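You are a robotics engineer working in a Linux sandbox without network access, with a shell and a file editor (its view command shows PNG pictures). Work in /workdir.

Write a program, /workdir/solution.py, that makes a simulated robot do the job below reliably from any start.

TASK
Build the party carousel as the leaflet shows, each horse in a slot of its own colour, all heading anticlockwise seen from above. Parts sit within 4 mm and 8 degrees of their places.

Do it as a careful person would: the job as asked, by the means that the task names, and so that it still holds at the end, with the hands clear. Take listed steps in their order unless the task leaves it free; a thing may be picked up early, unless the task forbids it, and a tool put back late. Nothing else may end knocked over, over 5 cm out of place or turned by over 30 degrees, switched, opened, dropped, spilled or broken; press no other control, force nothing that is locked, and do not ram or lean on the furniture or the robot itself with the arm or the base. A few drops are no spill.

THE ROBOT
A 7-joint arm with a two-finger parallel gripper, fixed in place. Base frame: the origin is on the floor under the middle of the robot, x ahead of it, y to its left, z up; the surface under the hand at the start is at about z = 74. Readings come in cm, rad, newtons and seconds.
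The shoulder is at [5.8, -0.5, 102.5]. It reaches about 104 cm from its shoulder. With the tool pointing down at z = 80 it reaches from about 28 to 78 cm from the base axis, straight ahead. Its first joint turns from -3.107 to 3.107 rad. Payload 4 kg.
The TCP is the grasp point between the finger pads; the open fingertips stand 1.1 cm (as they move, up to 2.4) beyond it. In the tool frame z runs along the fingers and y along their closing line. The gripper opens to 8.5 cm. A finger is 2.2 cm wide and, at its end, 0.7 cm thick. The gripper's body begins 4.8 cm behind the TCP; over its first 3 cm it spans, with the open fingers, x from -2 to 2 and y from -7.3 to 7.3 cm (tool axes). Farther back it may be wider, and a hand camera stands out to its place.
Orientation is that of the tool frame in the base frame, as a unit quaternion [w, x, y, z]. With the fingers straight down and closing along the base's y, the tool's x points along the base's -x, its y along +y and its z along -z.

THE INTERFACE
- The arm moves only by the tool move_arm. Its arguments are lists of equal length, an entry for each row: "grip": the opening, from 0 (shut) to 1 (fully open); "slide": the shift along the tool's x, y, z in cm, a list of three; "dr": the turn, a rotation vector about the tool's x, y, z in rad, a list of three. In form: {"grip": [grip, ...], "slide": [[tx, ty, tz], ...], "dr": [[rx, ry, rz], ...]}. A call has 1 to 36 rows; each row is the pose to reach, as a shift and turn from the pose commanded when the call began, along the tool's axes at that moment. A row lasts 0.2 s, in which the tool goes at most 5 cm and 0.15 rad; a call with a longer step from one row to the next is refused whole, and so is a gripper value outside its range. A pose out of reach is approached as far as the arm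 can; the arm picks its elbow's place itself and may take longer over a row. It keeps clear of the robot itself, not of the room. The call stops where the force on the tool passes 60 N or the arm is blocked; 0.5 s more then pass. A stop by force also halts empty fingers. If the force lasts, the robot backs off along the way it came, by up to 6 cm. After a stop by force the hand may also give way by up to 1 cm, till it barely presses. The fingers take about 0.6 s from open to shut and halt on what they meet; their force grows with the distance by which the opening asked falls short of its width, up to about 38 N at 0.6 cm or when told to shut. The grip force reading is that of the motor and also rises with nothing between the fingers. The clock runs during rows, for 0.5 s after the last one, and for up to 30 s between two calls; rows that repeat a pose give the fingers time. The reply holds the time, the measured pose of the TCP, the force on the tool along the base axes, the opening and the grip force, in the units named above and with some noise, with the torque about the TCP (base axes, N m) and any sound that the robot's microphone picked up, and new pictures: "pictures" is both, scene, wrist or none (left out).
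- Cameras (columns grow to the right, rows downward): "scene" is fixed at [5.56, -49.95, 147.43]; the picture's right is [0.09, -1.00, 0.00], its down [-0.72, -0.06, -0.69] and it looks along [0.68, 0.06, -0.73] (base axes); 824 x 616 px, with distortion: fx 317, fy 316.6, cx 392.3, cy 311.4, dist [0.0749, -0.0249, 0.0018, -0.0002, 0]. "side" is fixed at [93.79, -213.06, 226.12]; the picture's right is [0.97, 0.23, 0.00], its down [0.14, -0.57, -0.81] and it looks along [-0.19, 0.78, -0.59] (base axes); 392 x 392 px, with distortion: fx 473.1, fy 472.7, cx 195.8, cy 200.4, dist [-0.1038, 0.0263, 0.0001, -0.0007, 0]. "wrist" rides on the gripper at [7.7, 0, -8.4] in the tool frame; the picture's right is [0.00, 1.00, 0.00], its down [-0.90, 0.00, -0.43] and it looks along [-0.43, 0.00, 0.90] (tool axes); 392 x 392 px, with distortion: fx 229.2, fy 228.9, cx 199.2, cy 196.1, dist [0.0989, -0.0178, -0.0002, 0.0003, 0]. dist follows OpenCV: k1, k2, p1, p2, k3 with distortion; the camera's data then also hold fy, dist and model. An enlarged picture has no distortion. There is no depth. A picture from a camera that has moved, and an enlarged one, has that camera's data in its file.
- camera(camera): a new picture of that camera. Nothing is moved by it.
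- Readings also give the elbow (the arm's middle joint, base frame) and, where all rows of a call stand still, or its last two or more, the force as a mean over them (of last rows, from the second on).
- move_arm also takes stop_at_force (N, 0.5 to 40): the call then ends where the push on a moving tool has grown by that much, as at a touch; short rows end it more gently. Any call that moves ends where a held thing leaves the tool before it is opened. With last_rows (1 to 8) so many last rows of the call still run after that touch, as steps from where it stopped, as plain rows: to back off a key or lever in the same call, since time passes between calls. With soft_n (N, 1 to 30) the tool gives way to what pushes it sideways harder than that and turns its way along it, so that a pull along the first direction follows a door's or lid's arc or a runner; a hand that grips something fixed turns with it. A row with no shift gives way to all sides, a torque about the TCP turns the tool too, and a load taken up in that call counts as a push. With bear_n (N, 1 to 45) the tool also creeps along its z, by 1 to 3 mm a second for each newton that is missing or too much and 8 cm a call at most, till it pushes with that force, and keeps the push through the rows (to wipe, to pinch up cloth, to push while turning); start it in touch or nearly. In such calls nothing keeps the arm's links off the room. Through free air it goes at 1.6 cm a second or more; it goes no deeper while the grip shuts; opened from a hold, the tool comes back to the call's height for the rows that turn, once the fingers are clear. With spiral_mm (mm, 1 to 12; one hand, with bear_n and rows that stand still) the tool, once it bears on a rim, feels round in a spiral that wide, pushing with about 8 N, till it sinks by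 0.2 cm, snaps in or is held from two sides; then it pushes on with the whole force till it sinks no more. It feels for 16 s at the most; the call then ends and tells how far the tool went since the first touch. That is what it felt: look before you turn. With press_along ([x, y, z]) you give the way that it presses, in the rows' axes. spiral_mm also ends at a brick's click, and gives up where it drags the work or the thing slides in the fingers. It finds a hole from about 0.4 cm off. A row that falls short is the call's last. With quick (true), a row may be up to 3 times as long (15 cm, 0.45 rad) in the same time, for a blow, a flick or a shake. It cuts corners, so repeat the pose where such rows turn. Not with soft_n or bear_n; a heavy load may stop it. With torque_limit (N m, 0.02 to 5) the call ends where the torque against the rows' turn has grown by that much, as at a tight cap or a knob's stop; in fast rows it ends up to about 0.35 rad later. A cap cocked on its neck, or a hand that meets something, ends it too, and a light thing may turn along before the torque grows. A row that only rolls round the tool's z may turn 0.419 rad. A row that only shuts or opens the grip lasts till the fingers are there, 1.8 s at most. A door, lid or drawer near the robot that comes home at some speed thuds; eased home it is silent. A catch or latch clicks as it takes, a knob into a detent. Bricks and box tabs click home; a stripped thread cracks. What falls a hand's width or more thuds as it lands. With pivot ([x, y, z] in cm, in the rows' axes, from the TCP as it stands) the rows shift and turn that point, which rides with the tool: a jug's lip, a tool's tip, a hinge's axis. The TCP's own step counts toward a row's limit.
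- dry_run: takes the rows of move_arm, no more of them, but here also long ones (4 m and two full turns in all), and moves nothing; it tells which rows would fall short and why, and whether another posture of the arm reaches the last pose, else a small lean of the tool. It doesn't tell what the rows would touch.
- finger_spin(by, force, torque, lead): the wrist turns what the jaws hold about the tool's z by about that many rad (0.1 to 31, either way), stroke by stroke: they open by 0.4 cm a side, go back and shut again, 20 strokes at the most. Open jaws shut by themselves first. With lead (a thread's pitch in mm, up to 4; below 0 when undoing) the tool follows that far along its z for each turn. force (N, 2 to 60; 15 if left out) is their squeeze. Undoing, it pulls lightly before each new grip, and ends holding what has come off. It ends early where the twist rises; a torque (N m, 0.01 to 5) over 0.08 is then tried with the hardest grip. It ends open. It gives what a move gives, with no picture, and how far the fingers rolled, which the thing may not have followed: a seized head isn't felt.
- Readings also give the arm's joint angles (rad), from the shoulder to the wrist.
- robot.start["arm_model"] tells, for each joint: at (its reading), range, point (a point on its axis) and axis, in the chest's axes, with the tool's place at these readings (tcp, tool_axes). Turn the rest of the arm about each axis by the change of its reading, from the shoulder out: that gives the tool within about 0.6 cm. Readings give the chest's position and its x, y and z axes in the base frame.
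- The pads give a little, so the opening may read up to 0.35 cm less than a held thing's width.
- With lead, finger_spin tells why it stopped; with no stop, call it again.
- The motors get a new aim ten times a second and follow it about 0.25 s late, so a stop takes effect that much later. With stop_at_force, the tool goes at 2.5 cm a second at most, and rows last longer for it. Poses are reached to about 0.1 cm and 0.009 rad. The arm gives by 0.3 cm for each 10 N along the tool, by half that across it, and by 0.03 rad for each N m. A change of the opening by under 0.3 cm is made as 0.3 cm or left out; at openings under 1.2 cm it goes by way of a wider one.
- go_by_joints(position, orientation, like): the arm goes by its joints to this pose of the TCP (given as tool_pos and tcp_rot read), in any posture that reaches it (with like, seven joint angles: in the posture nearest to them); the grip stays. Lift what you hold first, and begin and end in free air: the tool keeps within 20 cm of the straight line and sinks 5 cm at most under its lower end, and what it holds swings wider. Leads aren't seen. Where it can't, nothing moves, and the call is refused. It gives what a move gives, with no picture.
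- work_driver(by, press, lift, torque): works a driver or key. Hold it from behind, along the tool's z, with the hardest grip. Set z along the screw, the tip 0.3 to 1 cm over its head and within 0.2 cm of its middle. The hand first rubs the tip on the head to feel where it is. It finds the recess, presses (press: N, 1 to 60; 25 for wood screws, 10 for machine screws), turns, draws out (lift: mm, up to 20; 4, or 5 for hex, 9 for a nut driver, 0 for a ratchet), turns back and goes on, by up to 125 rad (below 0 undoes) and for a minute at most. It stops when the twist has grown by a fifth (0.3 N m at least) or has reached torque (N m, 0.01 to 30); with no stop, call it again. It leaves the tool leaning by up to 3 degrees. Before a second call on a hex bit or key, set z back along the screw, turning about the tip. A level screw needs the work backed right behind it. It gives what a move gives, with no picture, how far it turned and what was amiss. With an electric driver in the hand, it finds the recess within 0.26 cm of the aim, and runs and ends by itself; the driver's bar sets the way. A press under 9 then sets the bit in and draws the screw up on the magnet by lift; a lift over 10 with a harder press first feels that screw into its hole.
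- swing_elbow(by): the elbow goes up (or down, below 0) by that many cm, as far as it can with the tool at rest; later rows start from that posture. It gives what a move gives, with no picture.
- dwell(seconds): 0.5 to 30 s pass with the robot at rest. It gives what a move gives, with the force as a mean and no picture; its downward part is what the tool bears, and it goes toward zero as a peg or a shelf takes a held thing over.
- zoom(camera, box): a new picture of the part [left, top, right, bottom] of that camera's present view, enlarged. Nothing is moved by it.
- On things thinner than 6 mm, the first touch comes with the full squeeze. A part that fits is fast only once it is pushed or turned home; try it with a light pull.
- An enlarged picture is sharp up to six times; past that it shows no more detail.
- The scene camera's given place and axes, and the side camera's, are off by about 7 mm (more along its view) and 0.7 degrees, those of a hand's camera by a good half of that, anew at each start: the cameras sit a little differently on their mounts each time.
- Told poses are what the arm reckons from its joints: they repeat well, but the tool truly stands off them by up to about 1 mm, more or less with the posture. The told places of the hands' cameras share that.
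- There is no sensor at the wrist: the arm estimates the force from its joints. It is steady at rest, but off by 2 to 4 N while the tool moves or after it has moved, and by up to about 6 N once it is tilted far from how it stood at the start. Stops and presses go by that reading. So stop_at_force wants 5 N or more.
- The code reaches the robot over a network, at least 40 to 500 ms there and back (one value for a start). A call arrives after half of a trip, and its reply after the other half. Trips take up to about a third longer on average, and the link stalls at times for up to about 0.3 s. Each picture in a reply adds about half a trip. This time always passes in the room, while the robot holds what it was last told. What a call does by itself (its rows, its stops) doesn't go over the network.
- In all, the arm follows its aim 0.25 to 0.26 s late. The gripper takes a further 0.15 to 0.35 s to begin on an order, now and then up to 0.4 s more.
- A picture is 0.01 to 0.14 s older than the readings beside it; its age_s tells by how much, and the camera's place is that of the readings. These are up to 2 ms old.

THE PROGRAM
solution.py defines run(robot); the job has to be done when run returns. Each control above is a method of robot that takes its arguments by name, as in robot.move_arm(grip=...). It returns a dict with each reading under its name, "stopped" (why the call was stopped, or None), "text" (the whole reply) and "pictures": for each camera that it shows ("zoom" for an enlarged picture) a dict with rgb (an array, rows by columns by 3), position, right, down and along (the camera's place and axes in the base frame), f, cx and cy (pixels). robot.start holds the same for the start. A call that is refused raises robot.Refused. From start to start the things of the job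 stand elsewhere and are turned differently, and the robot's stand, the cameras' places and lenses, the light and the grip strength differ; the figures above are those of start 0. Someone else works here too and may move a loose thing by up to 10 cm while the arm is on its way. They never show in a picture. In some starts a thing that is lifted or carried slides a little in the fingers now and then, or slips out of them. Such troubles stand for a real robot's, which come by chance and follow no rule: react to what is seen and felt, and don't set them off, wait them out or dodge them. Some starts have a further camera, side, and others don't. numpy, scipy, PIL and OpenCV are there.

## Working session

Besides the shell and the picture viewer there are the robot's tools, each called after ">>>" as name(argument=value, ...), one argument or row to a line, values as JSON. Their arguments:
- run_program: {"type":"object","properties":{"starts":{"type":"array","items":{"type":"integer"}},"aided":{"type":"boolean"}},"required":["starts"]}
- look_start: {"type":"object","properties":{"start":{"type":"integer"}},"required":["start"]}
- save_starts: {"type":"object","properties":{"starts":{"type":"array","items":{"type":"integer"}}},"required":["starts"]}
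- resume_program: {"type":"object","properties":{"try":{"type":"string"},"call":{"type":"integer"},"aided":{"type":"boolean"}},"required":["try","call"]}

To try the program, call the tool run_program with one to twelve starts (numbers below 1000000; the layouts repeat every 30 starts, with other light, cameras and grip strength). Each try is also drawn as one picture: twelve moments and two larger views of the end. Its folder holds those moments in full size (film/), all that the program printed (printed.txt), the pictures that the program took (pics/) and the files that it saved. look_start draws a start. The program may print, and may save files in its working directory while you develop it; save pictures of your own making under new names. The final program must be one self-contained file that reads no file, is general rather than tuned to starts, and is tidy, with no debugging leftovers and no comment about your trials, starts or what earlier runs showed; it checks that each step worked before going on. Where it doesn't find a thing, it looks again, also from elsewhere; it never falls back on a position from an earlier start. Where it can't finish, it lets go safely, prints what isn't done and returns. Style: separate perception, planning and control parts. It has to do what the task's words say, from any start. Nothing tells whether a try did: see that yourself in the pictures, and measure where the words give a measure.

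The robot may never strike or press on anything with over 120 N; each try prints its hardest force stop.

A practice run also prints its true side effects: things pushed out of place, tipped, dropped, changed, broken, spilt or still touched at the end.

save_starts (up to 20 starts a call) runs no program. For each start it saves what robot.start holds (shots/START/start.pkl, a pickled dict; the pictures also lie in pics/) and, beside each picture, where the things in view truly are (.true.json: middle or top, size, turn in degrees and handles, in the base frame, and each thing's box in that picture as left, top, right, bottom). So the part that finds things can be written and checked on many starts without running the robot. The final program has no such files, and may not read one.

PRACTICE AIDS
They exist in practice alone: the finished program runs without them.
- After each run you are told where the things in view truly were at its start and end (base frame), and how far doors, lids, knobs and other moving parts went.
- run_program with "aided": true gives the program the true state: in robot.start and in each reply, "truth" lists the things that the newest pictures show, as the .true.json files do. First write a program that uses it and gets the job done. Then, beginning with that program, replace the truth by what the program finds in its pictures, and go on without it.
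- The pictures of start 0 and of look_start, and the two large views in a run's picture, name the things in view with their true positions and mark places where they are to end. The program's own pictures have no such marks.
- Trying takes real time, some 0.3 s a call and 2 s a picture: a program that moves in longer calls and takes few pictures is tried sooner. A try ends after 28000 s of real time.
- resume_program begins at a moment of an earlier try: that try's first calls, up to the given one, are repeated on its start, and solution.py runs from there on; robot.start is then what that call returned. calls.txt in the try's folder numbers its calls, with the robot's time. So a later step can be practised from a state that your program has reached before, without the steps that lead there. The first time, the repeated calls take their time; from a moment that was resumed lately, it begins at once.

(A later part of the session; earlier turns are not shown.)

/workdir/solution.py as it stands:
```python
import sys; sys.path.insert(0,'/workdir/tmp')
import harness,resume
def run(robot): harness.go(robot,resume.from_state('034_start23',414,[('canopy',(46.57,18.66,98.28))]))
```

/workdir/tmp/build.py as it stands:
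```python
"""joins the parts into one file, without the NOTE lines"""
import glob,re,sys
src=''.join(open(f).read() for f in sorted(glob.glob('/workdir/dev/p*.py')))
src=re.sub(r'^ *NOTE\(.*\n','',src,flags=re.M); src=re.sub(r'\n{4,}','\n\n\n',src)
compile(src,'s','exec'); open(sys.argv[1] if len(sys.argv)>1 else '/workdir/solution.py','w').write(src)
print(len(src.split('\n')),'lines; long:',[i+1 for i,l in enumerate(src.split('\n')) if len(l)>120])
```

View /workdir/runs/035_start23/film.png

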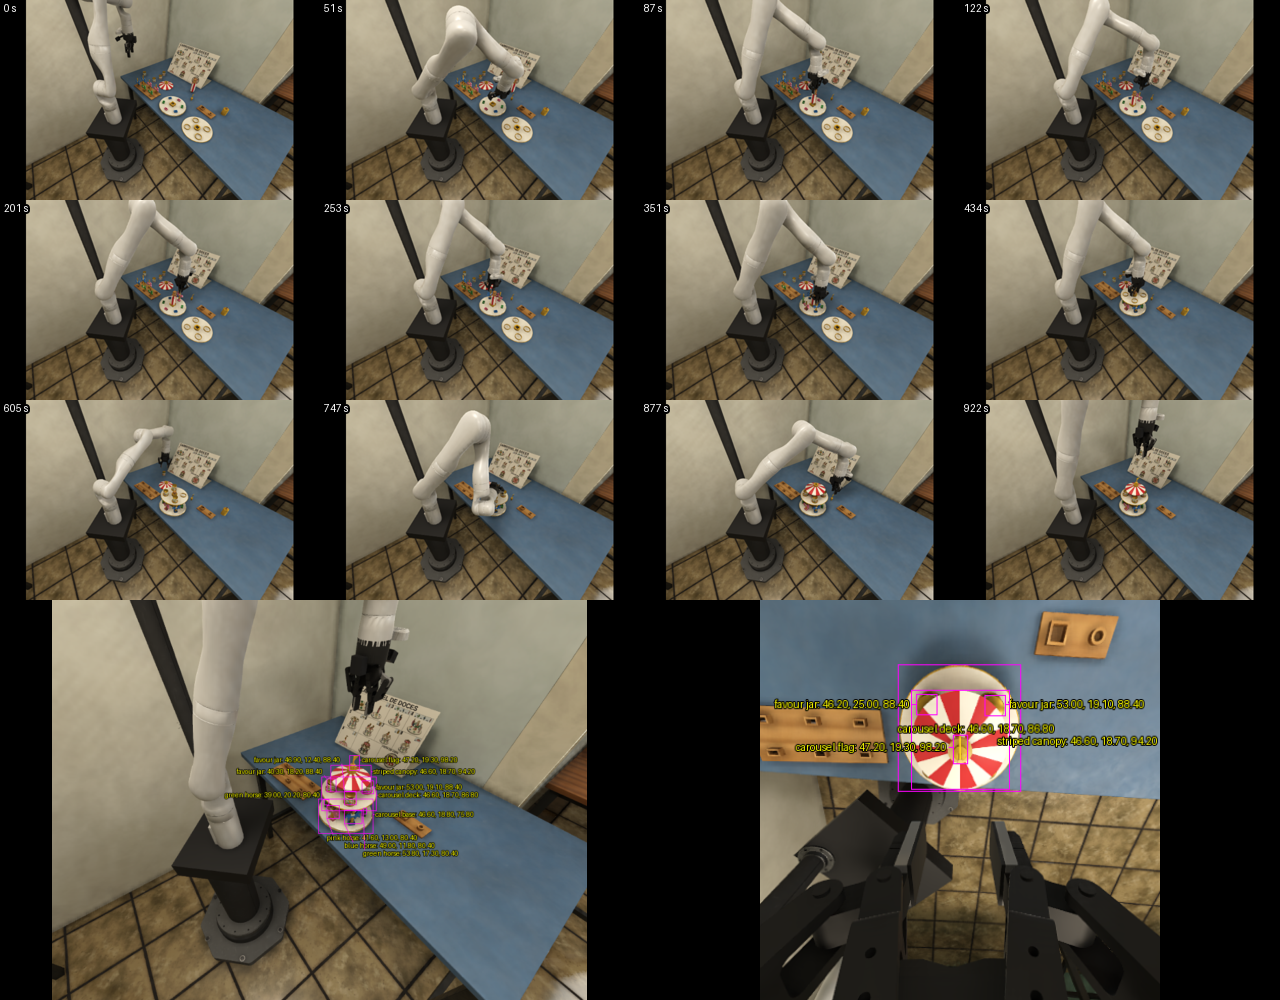

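View /workdir/runs/034_start6/film.png

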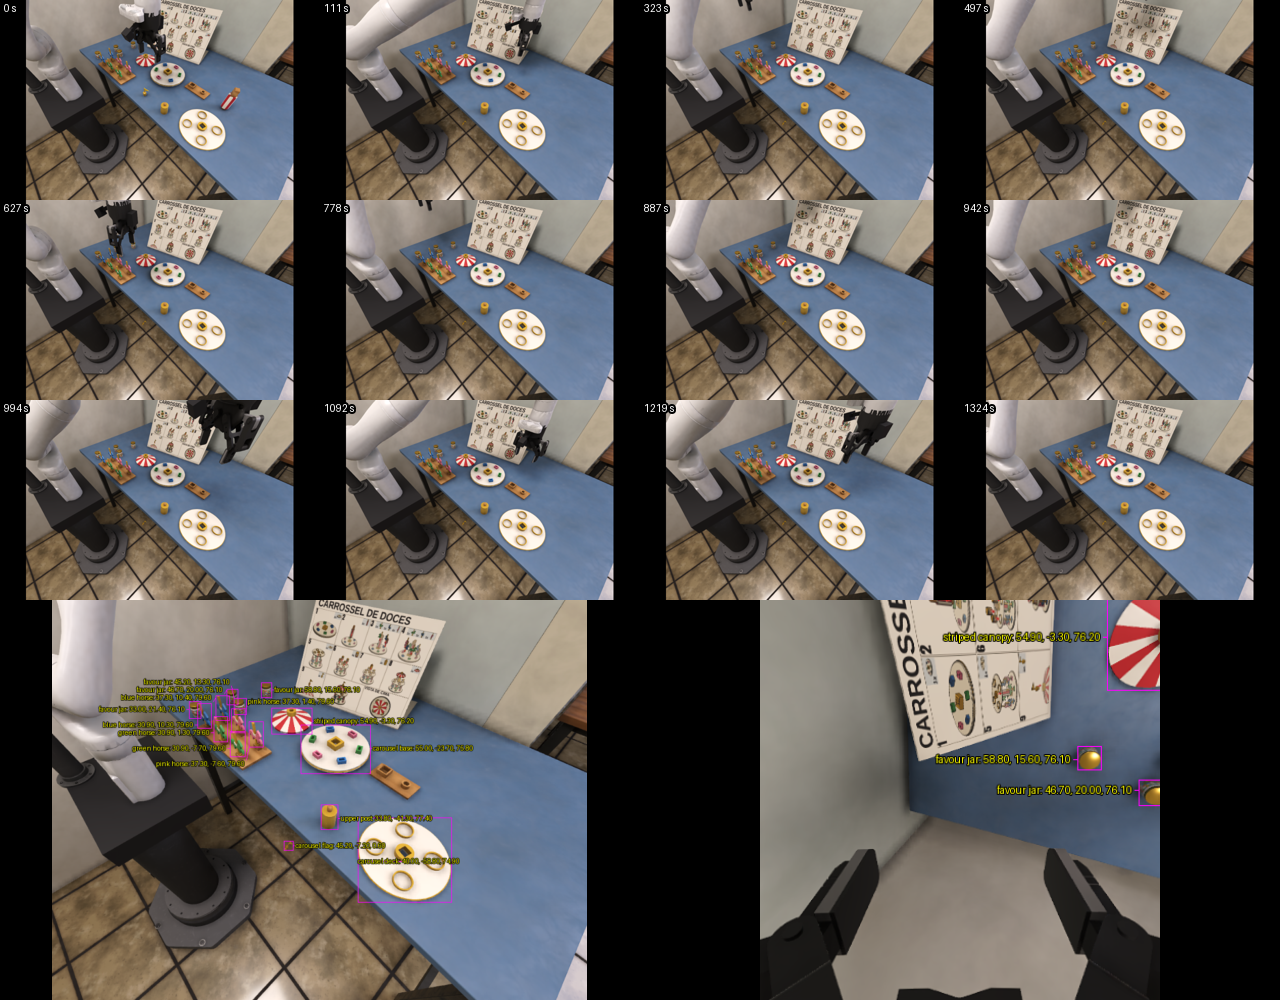

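```bash
cd /workdir && head -8 runs/034_start6/notes.txt | cut -c1-200; ls runs/034_start6/pics | grep png | head -30 | tr '\n' ' '; echo; sed -n 18,40p runs/034_start6/calls.txt | cut -c1-120 | tr '\n' ';'; cat dev/p6_planner.py
```

```text
#17 t48 c16 follow base <0.63 n195 [ 0.08  0.11 -0.    0.    0.    0.26]> [ 55.12 -23.71  74.  ][  0.    0.  177.2] [ 55.2 -23.6  74. ][  0.    0.  177.4]
#17 t48 c17 stock 
#19 t53 c17 inspect column <0.72 n132 [-0.15 -0.31 -0.    0.    0.    0.7 ]> 0.00
#22 t55 c18 last column <0.77 n145 [ 0.01  0.01  0.    0.    0.   -0.49]>
#24 t60 c18 grip column 2.00 [ 57.29 -60.08  74.  ][ 0.   0.  25.6] [ 57.14 -59.77  87.3 ][140.3 -88.3  27.9]
#27 t68 c18 INJECT  16 22
#27 t68 c18 dropped column [ 55.02 -23.69  80.73][ 0.1  0.2 87.3] 0.00
#27 t68 c18 PRINT  Setback: the column slipped out of the fingers.
000_scene.png 000_side.png 000_wrist.png 005_wrist.png 007_wrist.png 010_wrist.png 012_wrist.png 013_scene.png 016_wrist.png 019_wrist.png 022_wrist.png 025_wrist.png 026_scene.png 028_wrist.png 038_wrist.png 040_wrist.png 043_wrist.png 045_wrist.png 046_zoom.png 047_scene.png 050_wrist.png 052_wrist.png 055_wrist.png 057_wrist.png 058_zoom.png 059_scene.png 062_wrist.png 064_wrist.png 067_wrist.png 069_wrist.png 
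18 52.6 s move_arm;19 52.6 s camera;20 52.8 s camera;21 54.9 s move_arm;22 54.9 s camera;23 58.2 s move_arm;24 59.9 s move_arm;25 62.1 s move_arm;26 66.7 s move_arm;27 68.3 s move_arm;28 73.3 s move_arm;29 73.3 s camera;30 77.2 s move_arm;31 77.2 s camera;32 81.1 s move_arm;33 81.1 s camera;34 85.0 s move_arm;35 85.0 s camera;36 85.1 s zoom;37 85.2 s camera;38 98.0 s move_arm;39 98.0 s camera;40 102.3 s move_arm;

# =============================================================================
# Planning: grasps, places and routes clear of all that is known
# =============================================================================

BACK_OFF = 7.0    # how far behind a grasp, along the fingers, the hand stops to look
HOVER = 2.5       # how far above the mouth of its seat a part stops to be looked at
ROOMY = 2.5       # a clearance that needs no improving
SPREADS = {1.8: 0.0, 1.1: 0.6, 0.6: 1.5}    # by how much the fingers open beyond a part, and the cost of it
NO_LOAD = np.zeros((0, 4))

# tool: the tool's pose in the part's frame. opening: that of the fingers as they come and go.
Grasp = namedtuple("Grasp", "tool hold opening cost")


class Goal:
    """Where a part is to go: onto a support and that deep into it, or else onto the table.

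    options: its possible poses in the support's frame, each with how much less it is liked.
    rough: whether it is only to be got out of an awkward place, by any pinch.
    """

    def __init__(self, options, support=None, depth=0.0, rough=False):
        self.options, self.support, self.depth, self.rough = options, support, depth, rough

    def place(self, option):
        return option if self.support is None else self.support.pose @ option

    def liked(self):
        """The same goal with only those options that nothing speaks against."""
        return Goal([(option, 0.0) for option, dislike in self.options if not dislike], self.support, self.depth)

    def met_by(self, part):
        return any(alike(part.kind, part.pose, self.place(option), 0.3, 0.12) for option, _ in self.options)


def backed_off(pose, distance=BACK_OFF):
    return pose @ frame((0, 0, -distance))


def tilt_of(tool):
    return np.pi - lean_of(tool)


@functools.cache
def pad_settings(hold, lowest, tilt, least):
    """Tool poses at a tilt with the pads on a hold and their lowest corner at a height, the firmest first."""
    rotation = upright_tool(0) @ turn([0, tilt, 0])
    face = np.array([(x, 0, z) for x in np.linspace(-0.5, 0.5, 5) * hold.breadth
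                     for z in np.linspace(hold.low, hold.high, 25)])
    settings = []
    for side in np.linspace(-2.4, 2.4, 49):
        tip = np.array([side, 0, lowest + 1.1 * abs(np.sin(tilt))])
        x, _, z = ((face - tip) @ rotation).T
        inside = np.clip(np.minimum(1.1 - np.abs(x), np.minimum(-z, 3.6 + z)), 0, 0.8)
        firmness = np.sqrt(inside / 0.8).mean() * (hold.high - hold.low) * (1 - 0.01 * abs(side))
        if firmness > least:
            settings.append((firmness, backed_off(frame(tip, rotation), fingertip(hold.width))))
    return sorted(settings, key=lambda setting: -setting[0])


def grasps(kind, pose, upright_after):
    """The ways to take a part as it rests, the best first."""
    lying = lean_of(pose) > 0.5
    options = []
    for hold in kind.holds:
        closings, heights, tilts = hold.closings, [hold.low], np.arange(-8, 9) * np.pi / 24
        least = 0.3 if closings is None else 0.09 if lying else 0.15
        if lying:
            level = np.arctan2(pose[2, 1], pose[2, 0]) + QUARTER
            closings = closings or [level + half + lean for half in (0, np.pi) for lean in (0, -0.2, 0.2, -0.4, 0.4)]
            heights = np.arange(hold.low - (0 if upright_after and not hold.breadth else 1.0), hold.high - 0.7, 0.5)
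            tilts = np.arange(-13, 14) * np.pi / (24 if upright_after else 18)
        for closing, tilt in itertools.product(closings or np.arange(24) * np.pi / 12, tilts):
            about = frame(yaw=closing - QUARTER)
            attitude = pose @ about @ frame(rotation=upright_tool(0) @ turn([0, tilt, 0]))
            if abs(attitude[2, 1]) > 0.72 or tilt_of(attitude) > 1.1:
                continue
            cost = (hold.cost + tilt_of(attitude) + (abs(tilt) if upright_after else tilt_of(attitude))
                    + 2 * abs(attitude[2, 1]))
            tips = oblong(1.1, hold.width / 2 + 1, fingertip(hold.width))
            for lowest in heights:
                for firmness, tool in pad_settings(hold, lowest, tilt, least):
                    if apply(pose @ about @ tool, tips)[:, 2].min() > TABLE_TOP + 0.12:
                        weakness = min(0.5 / firmness, 1.3 + 0.1 / firmness)
                        options += [Grasp(about @ tool, hold, hold.width + spread, cost + extra + weakness)
                                    for spread, extra in SPREADS.items()]
                        break
    return sorted(options, key=lambda grasp: grasp.cost)


def pinches(kind, pose):
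    """The ways to get some hold of a part, however it rests, the best first."""
    options = []
    for pinch, side, levelling in itertools.product(kind.pinches, (1, -1), (0, 0.3)):
        line, middle = side * pose[:3, :3] @ pinch.line, apply(pose, pinch.middle)
        askew = np.clip(np.arcsin(0.999 * line[2]), -levelling, levelling)
        closing = turn(unit(np.cross(UP, line)) * askew) @ line
        if abs(closing[2]) > 0.85 or (levelling and abs(askew) < 0.02):
            continue
        down = unit(closing * closing[2] - UP)
        for swing, slide in itertools.product(np.arange(-7, 8) / 7, (0, -0.6, 0.6, -1.1, 1.1)):
            along = turn(closing * swing) @ down
            touch = (frame(middle, np.c_[np.cross(closing, along), closing, along])
                     @ frame((slide, 0, abs(line @ along) * pinch.width / 2 - fingertip(pinch.width))))
            tips = apply(touch, oblong(1.1, pinch.width / 2 + 1, fingertip(pinch.width)))
            most = (tips[:, 2].min() - TABLE_TOP - 0.12) / -along[2]
            for depth in np.unique(np.minimum([0, 0.15, 0.5, 1.0], most)) if most > 0.03 and along[2] < -0.45 else ():
                cost = tilt_of(touch) + abs(closing[2]) + abs(askew) + 0.3 / (depth + 0.1) + 0.5 * abs(slide)
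                options += [Grasp(inverse(pose) @ backed_off(touch, -depth), pinch, pinch.width + spread, cost + extra)
                            for spread, extra in SPREADS.items() if pinch.width + spread <= WIDEST]
    return sorted(options, key=lambda grasp: grasp.cost)


def own_cost(kind, grasp):
    """What speaks against a grasp because the hand comes near the rest of the part."""
    skin = apply(inverse(grasp.tool), kind.skin)
    between = grasp.hold.width / 2 + (0.2 if isinstance(grasp.hold, Pinch) else 0.06)
    jutting = skin[(np.abs(skin[:, 1]) > between) | (skin[:, 2] < -2.5)]
    balls = np.concatenate([moved_beads(frame((0, 0, -back)), hand_beads(grasp.opening)) for back in (0, 1.5, 3)]
                           + [hand_beads(grasp.hold.width)])
    clearance = Obstacles([jutting]).clearance(balls)
    return np.inf if clearance < 0.1 else 0.1 / (clearance + 0.2) * (kind is FLAG)


def seat_goal(kind, support, *seats):
    """The goal of a part in any of some seats. Canopy and flag are best turned as the leaflet draws them."""
    options = []
    for seat in seats:
        turns, dislike = seat.turns or 24, 0.0
        if kind.turns and not seat.turns:
            drawn, dislike = max(kind.turns, 2), 3.0
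            offset = yaw_of(support.root.pose) - yaw_of(support.pose)
            options += [(seat.pose @ frame(yaw=offset + k * 2 * np.pi / drawn), 0.0) for k in range(drawn)]
        options += [(seat.pose @ frame(yaw=k * 2 * np.pi / turns), dislike) for k in range(turns)]
    return Goal(options, support, seats[0].depth)


def on_table(places):
    """A list with the goal of a part at any of some places, if there are any."""
    return [Goal([(place, 0.0) for place in places])] if places else []


class Obstacles:
    """The surfaces of some things, for asking how far balls stay from them."""

    def __init__(self, points):
        self.tree = cKDTree(np.concatenate([*points, [[0, 0, -1e3]]]), balanced_tree=False, compact_nodes=False)

    def clearance(self, balls):
        least = ROOMY
        for group, bound in ((balls[balls[:, 3] <= 1], 1), (balls[balls[:, 3] > 1], 5.5)):
            distances = self.tree.query(group[:, :3], distance_upper_bound=bound + ROOMY)[0]
            least = (distances - group[:, 3]).min(initial=least)
        return least


class Planner:
    """Chooses grasps and routes among the things that are known, leaving out the one being handled."""

    def __init__(self, kinematics, tabletop, handled=None):
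        self.kinematics, self.tabletop = kinematics, tabletop
        self.things = [thing for thing in tabletop.things if thing is not handled]
        self.obstacles = Obstacles([thing.skin for thing in self.things])
        self.neighbours = functools.cache(
            lambda support: Obstacles([thing.skin for thing in self.things if thing is not support]))
        corners = tabletop.edge.points[tabletop.edge.vertices]
        self.fence = ConvexHull(np.concatenate([corners, (circle(25, 0, 8) + kinematics.shoulder)[:, :2]]))

    def headroom(self, balls, give=0.0):
        """How far balls stay above the table and, with some give, off the walls that may stand round it."""
        return (np.minimum(balls[:, 2] - TABLE_TOP, 6 + give - beyond(self.fence, balls)) - balls[:, 3]).min()

    def balls(self, poses, opening, load=NO_LOAD):
        return np.concatenate([part for pose in poses
                               for part in (self.kinematics.links(pose, opening), moved_beads(pose, load))])

    def room(self, poses, opening, load=NO_LOAD, give=0.0):
        """The least clearance of the robot and its load at some tool poses."""
        balls = self.balls(poses, opening, load)
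        return min(self.obstacles.clearance(balls), self.headroom(balls, give))

    def hand_cost(self, tool, grasp, support, lift, allowance, leeway=0.0):
        """What speaks against having the hand here, coming and going both along its fingers and upward.

        With leeway, the hand may stop that much short, and the joints may go a little past their bounds.
        """
        tool = shifted(tool, UP * leeway)
        poses = [tool, backed_off(tool, 3), backed_off(tool), *[shifted(tool, UP * lift * k / 3) for k in (1, 2, 3)]]
        slack = min(self.kinematics.slack(pose) for pose in (poses[0], poses[2], poses[5])) + leeway / 4
        cost = 3 * max(0.3 - slack, 0)
        hand = moved_beads(tool, hand_beads(grasp.opening))
        if slack < 0 or cost >= allowance or self.obstacles.clearance(hand) < 0.12:
            return np.inf
        balls = np.concatenate([self.balls(poses, grasp.opening), moved_beads(tool, hand_beads(grasp.hold.width))])
        if self.headroom(balls) < 0.08 or self.obstacles.clearance(balls) < 0.12:
            return np.inf
        neighbours = self.neighbours(support)
        cost += 4 * (neighbours.clearance(moved_beads(tool, throat_beads(grasp.opening))) < 0)
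        return cost + 0.3 / (neighbours.clearance(balls) + 0.1) - 0.3 / (ROOMY + 0.1)

    def roll_cost(self, start, end):
        return 0.04 * abs(self.kinematics.stance(start)[3] - self.kinematics.stance(end)[3])

    def choose_place(self, grasp, start, goal, allowance=np.inf, leeway=0.0):
        """The best of a goal's options for a held part, with its cost; or None."""
        best, tools = None, [goal.place(option) @ grasp.tool for option, _ in goal.options]
        costs = [dislike + self.roll_cost(start, tool) for tool, (_, dislike) in zip(tools, goal.options)]
        for k in np.argsort(costs):
            if costs[k] >= allowance:
                break
            cost = costs[k] + self.hand_cost(tools[k], grasp, goal.support, goal.depth + HOVER,
                                             allowance - costs[k], leeway)
            if cost < allowance:
                best, allowance = (goal.options[k][0], cost), cost - 0.05
        return best

    def choose_grasp(self, thing, start, goal):
        """The best grasp that serves to take a thing and to bring it to its goal, or None."""
        best, allowance = None, 9.0
        upright = lean_of(goal.options[0][0]) < 0.5
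        for grasp in pinches(thing.kind, thing.pose) if goal.rough else grasps(thing.kind, thing.pose, upright):
            if grasp.cost >= allowance:
                break
            tool = thing.pose @ grasp.tool
            cost = grasp.cost + self.roll_cost(start, tool) + sum(gap(tool, other)[1] < 0.6 for other in thing.shunned)
            cost += self.hand_cost(tool, grasp, thing.support, 4, allowance - cost)
            cost += own_cost(thing.kind, grasp) if cost < allowance else 0
            place = self.choose_place(grasp, tool, goal, allowance - cost) if cost < allowance else None
            if place:
                best, allowance = grasp, cost + place[1] - 0.03
        return best

    def parking(self, thing, pose):
        """Poses on free stretches of the table, in easy reach, in which a thing rests as it does in a pose."""
        spots = self.tabletop.spots(2, thing.kind.mesh.radius + 3)
        distances = np.linalg.norm((spots - self.kinematics.shoulder)[:, :2], axis=1)
        room = cKDTree(np.concatenate([other.skin[:, :2] for other in self.things])).query(spots[:, :2])[0]
        room -= thing.kind.mesh.radius
        costs = (np.maximum(0.2 * np.abs(distances - 52), distances - 60) - np.minimum(room, 9)
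                 + 0.05 * np.linalg.norm(spots - thing.middle, axis=1)
                 + 0.4 * np.maximum(beyond(self.fence, spots), -20)
                 + np.maximum(beyond(self.tabletop.edge, spots), -15))
        costs[(room < 1.5) | (distances > 70) | (distances < 33)] = np.inf
        rest = max(thing.kind.rests, key=lambda rest: rest[2, :3] @ pose[2, :3])
        places = []
        while len(places) < 24 and np.isfinite(costs).any():
            spot = spots[costs.argmin()]
            places += [frame(spot, yaw=k * np.pi / 4) @ rest for k in range(8)]
            costs[np.linalg.norm(spots - spot, axis=1) < 12] = np.inf
        return places

    def stabling(self, thing):
        """A list with the goal of a horse in the rack, if there is a stall for it."""
        for rack in self.tabletop.of_kind(RACK) if thing.kind in HORSES.values() else ():
            free = [stall for stall in STALLS
                    if all(gap(other.pose, rack.pose @ stall.pose)[0] > 1 for other in self.things)]
            if free:
                return [seat_goal(thing.kind, rack, *free)]
        return []

    def detours(self, thing, start, goal):
        """Goals from which a part that can't go straight to its own could be taken there, the best first."""
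        stalls = [] if thing.support else self.stabling(thing)
        standing = on_table(self.parking(thing, np.eye(4))) if lean_of(thing.pose) > 0.5 else []
        places = self.parking(thing, thing.pose)
        yield from stalls
        for onward in (goal, *stalls, *standing):
            if onward in standing:
                yield onward
            for first in range(0, len(places), 8):
                yield from on_table([place for place in places[first:first + 8]
                                     if self.choose_grasp(Thing(thing.kind, place), start, onward)])
        yield from self.dump(thing)

    def dump(self, thing):
        """A list with the goal of a part that is only to be let go just above some free stretch of the table."""
        places, options = self.parking(thing, thing.pose), []
        for k, place in enumerate(places):
            unturned = frame(rotation=turn(UP * k * np.pi / 4) @ thing.pose[:3, :3])
            lowest = apply(unturned, thing.kind.skin)[:, 2].min()
            foot = apply(unturned, thing.kind.mesh.centre) * [1, 1, 0] + UP * lowest
            spot = apply(place, thing.kind.mesh.centre) * [1, 1, 0] + UP * TABLE_TOP
            options += [(shifted(place, UP), 0.0), (shifted(unturned, spot - foot + UP), 1.5)]
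        return [Goal(options, rough=True)] if options else []

    def refuges(self, thing, pose):
        """Goals at which a held part, taken from a pose, can be got rid of."""
        return self.stabling(thing) + on_table(self.parking(thing, pose))

    def showings(self, grasp, start, view):
        """Tool poses over the table that turn a held part's underside to a fixed camera, the best first."""
        eye, options = view.pose[:3, 3], []
        for bearing, distance, height in itertools.product(np.arange(-1.2, 1.3, 0.3), (36, 46, 56, 66), (18, 26, 34)):
            foot = self.kinematics.shoulder * [1, 1, 0] + turn(UP * bearing) @ [distance, 0, TABLE_TOP + height]
            if beyond(self.fence, foot[None])[0] > -6 or not view.shows(view.project(foot), 40):
                continue
            sight = unit(eye - foot)
            for slant, side in itertools.product((0.5, 0.8), (-0.6, 0, 0.6)):
                down = turn(UP * side) @ turn(unit(np.cross(UP, sight)) * slant) @ sight
                across = unit(np.cross(UP, down))
                for roll in np.arange(12) * np.pi / 6:
                    tool = frame(foot, np.c_[across, np.cross(across, down), -down] @ turn(UP * roll)) @ grasp.tool
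                    slack = self.kinematics.slack(tool)
                    if slack > 0.06:
                        options.append((tilt_of(tool) + 1.5 * np.arccos(down @ sight) + 0.01 * gap(start, tool)[0]
                                        + 0.02 * np.linalg.norm(eye - foot) + 0.2 / slack, tool))
        chosen = []
        for _, tool in sorted(options, key=lambda option: option[0]):
            if all(gap(tool, other)[0] > 7 for other in chosen) and self.room([tool], grasp.opening) >= ROOMY:
                chosen.append(tool)
                yield tool

    def exits(self, pose, opening, load):
        """Straight ways out from a tool pose in a tight place, those with the most room above their ends first."""
        shifts = [-8 * pose[:3, 2], *circle(5, 0, 12), *circle(4, 4, 12), *circle(2, 0.5, 12)]
        ways = [[shifted(pose, shift * share) for share in np.linspace(0, 1, 9)] for shift in shifts]
        room, slack = self.room([pose], opening, load), self.kinematics.slack(pose)
        ways = [way for way in ways if self.kinematics.slack(way[-1]) > min(slack, 0) - 0.05
                and self.room(way, opening, load) > min(room, 0.5 * room, 1) - 0.1]
        ways.sort(key=lambda way: -self.room([shifted(way[-1], UP * rise) for rise in range(0, 21, 2)], opening, load))
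        return ways[:4]

    def route(self, start, end, opening, load=NO_LOAD, floor=TABLE_TOP):
        """Legs from one tool pose to another, if need be with a sidestep at either end. None if there is no way."""
        legs = self.arch(start, end, opening, load, floor)
        if legs:
            return legs
        for out, back in itertools.product(*([[pose], *self.exits(pose, opening, load)] for pose in (start, end))):
            legs = self.arch(out[-1], back[-1], opening, load, floor)
            if legs:
                return [leg for leg in (out, *legs, back[::-1]) if len(leg) > 1]
        return None

    def arch(self, start, end, opening, load, floor):
        """Legs from one tool pose to another: up, across and down, as low as is safe. None if there is no way."""
        kinematics = self.kinematics
        off_walls = self.headroom(self.balls([start, end], opening, load) + [0, 0, 100, 0])

        def room(poses):
            return self.room(poses, opening, load, give=max(ROOMY + 0.5 - off_walls, 0))

        def passable(poses):
            angles = np.array([kinematics.posture(pose) for pose in poses])
            return (min(map(kinematics.slack, poses[1:])) > min(kinematics.slack(start), 0) - 0.1
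                    and np.abs(np.diff(angles[:, [4, 6]], axis=0)).max() < 0.9)

        rising, sinking = room([start]), room([end])
        direct = kinematics.sweep(start, end)
        if len(direct) < 4 and room(direct) > min(rising, sinking) - 0.2 and passable(direct):
            return [direct]
        heights = np.arange(max(start[2, 3], end[2, 3], floor), TABLE_TOP + 55, 3)
        for leaning, height in itertools.product((0.0, 0.5), heights):
            first, last = (kinematics.within_reach(shifted(pose, UP * (height - pose[2, 3])), leaning)
                           for pose in (start, end))
            up, across, down = (kinematics.sweep(*ends) for ends in ((start, first), (first, last), (last, end)))
            if not passable(across):
                across = kinematics.swing(first, last)
            if (all(map(passable, (up, across, down))) and room(across) > ROOMY - 0.1
                    and room(up) > min(rising, 0.5 * rising, 1) - 0.1
                    and room(down) > min(sinking, 0.5 * sinking, 1) - 0.1):
                return [leg for leg in (up, across, down) if max(gap(leg[0], leg[-1])) > 0.005] or [direct]
        return None
```

```bash
cd /workdir && python3 tmp/build.py && diff tmp/fallback_033.py solution.py; cp solution.py tmp/fallback_036.py
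```

```text
2361 lines; long: []
1896c1896
<         sides = itertools.cycle([(ROLLS, OTHER_ROLLS), (OTHER_ROLLS, ROLLS)])
---
>         sides, nearby = itertools.cycle([(ROLLS, OTHER_ROLLS), (OTHER_ROLLS, ROLLS)]), []
1901c1901
<                 self.review_jars(views)
---
>                 nearby = views
1910c1910,1911
<                     return
---
>                     break
>         self.review_jars(nearby)
```

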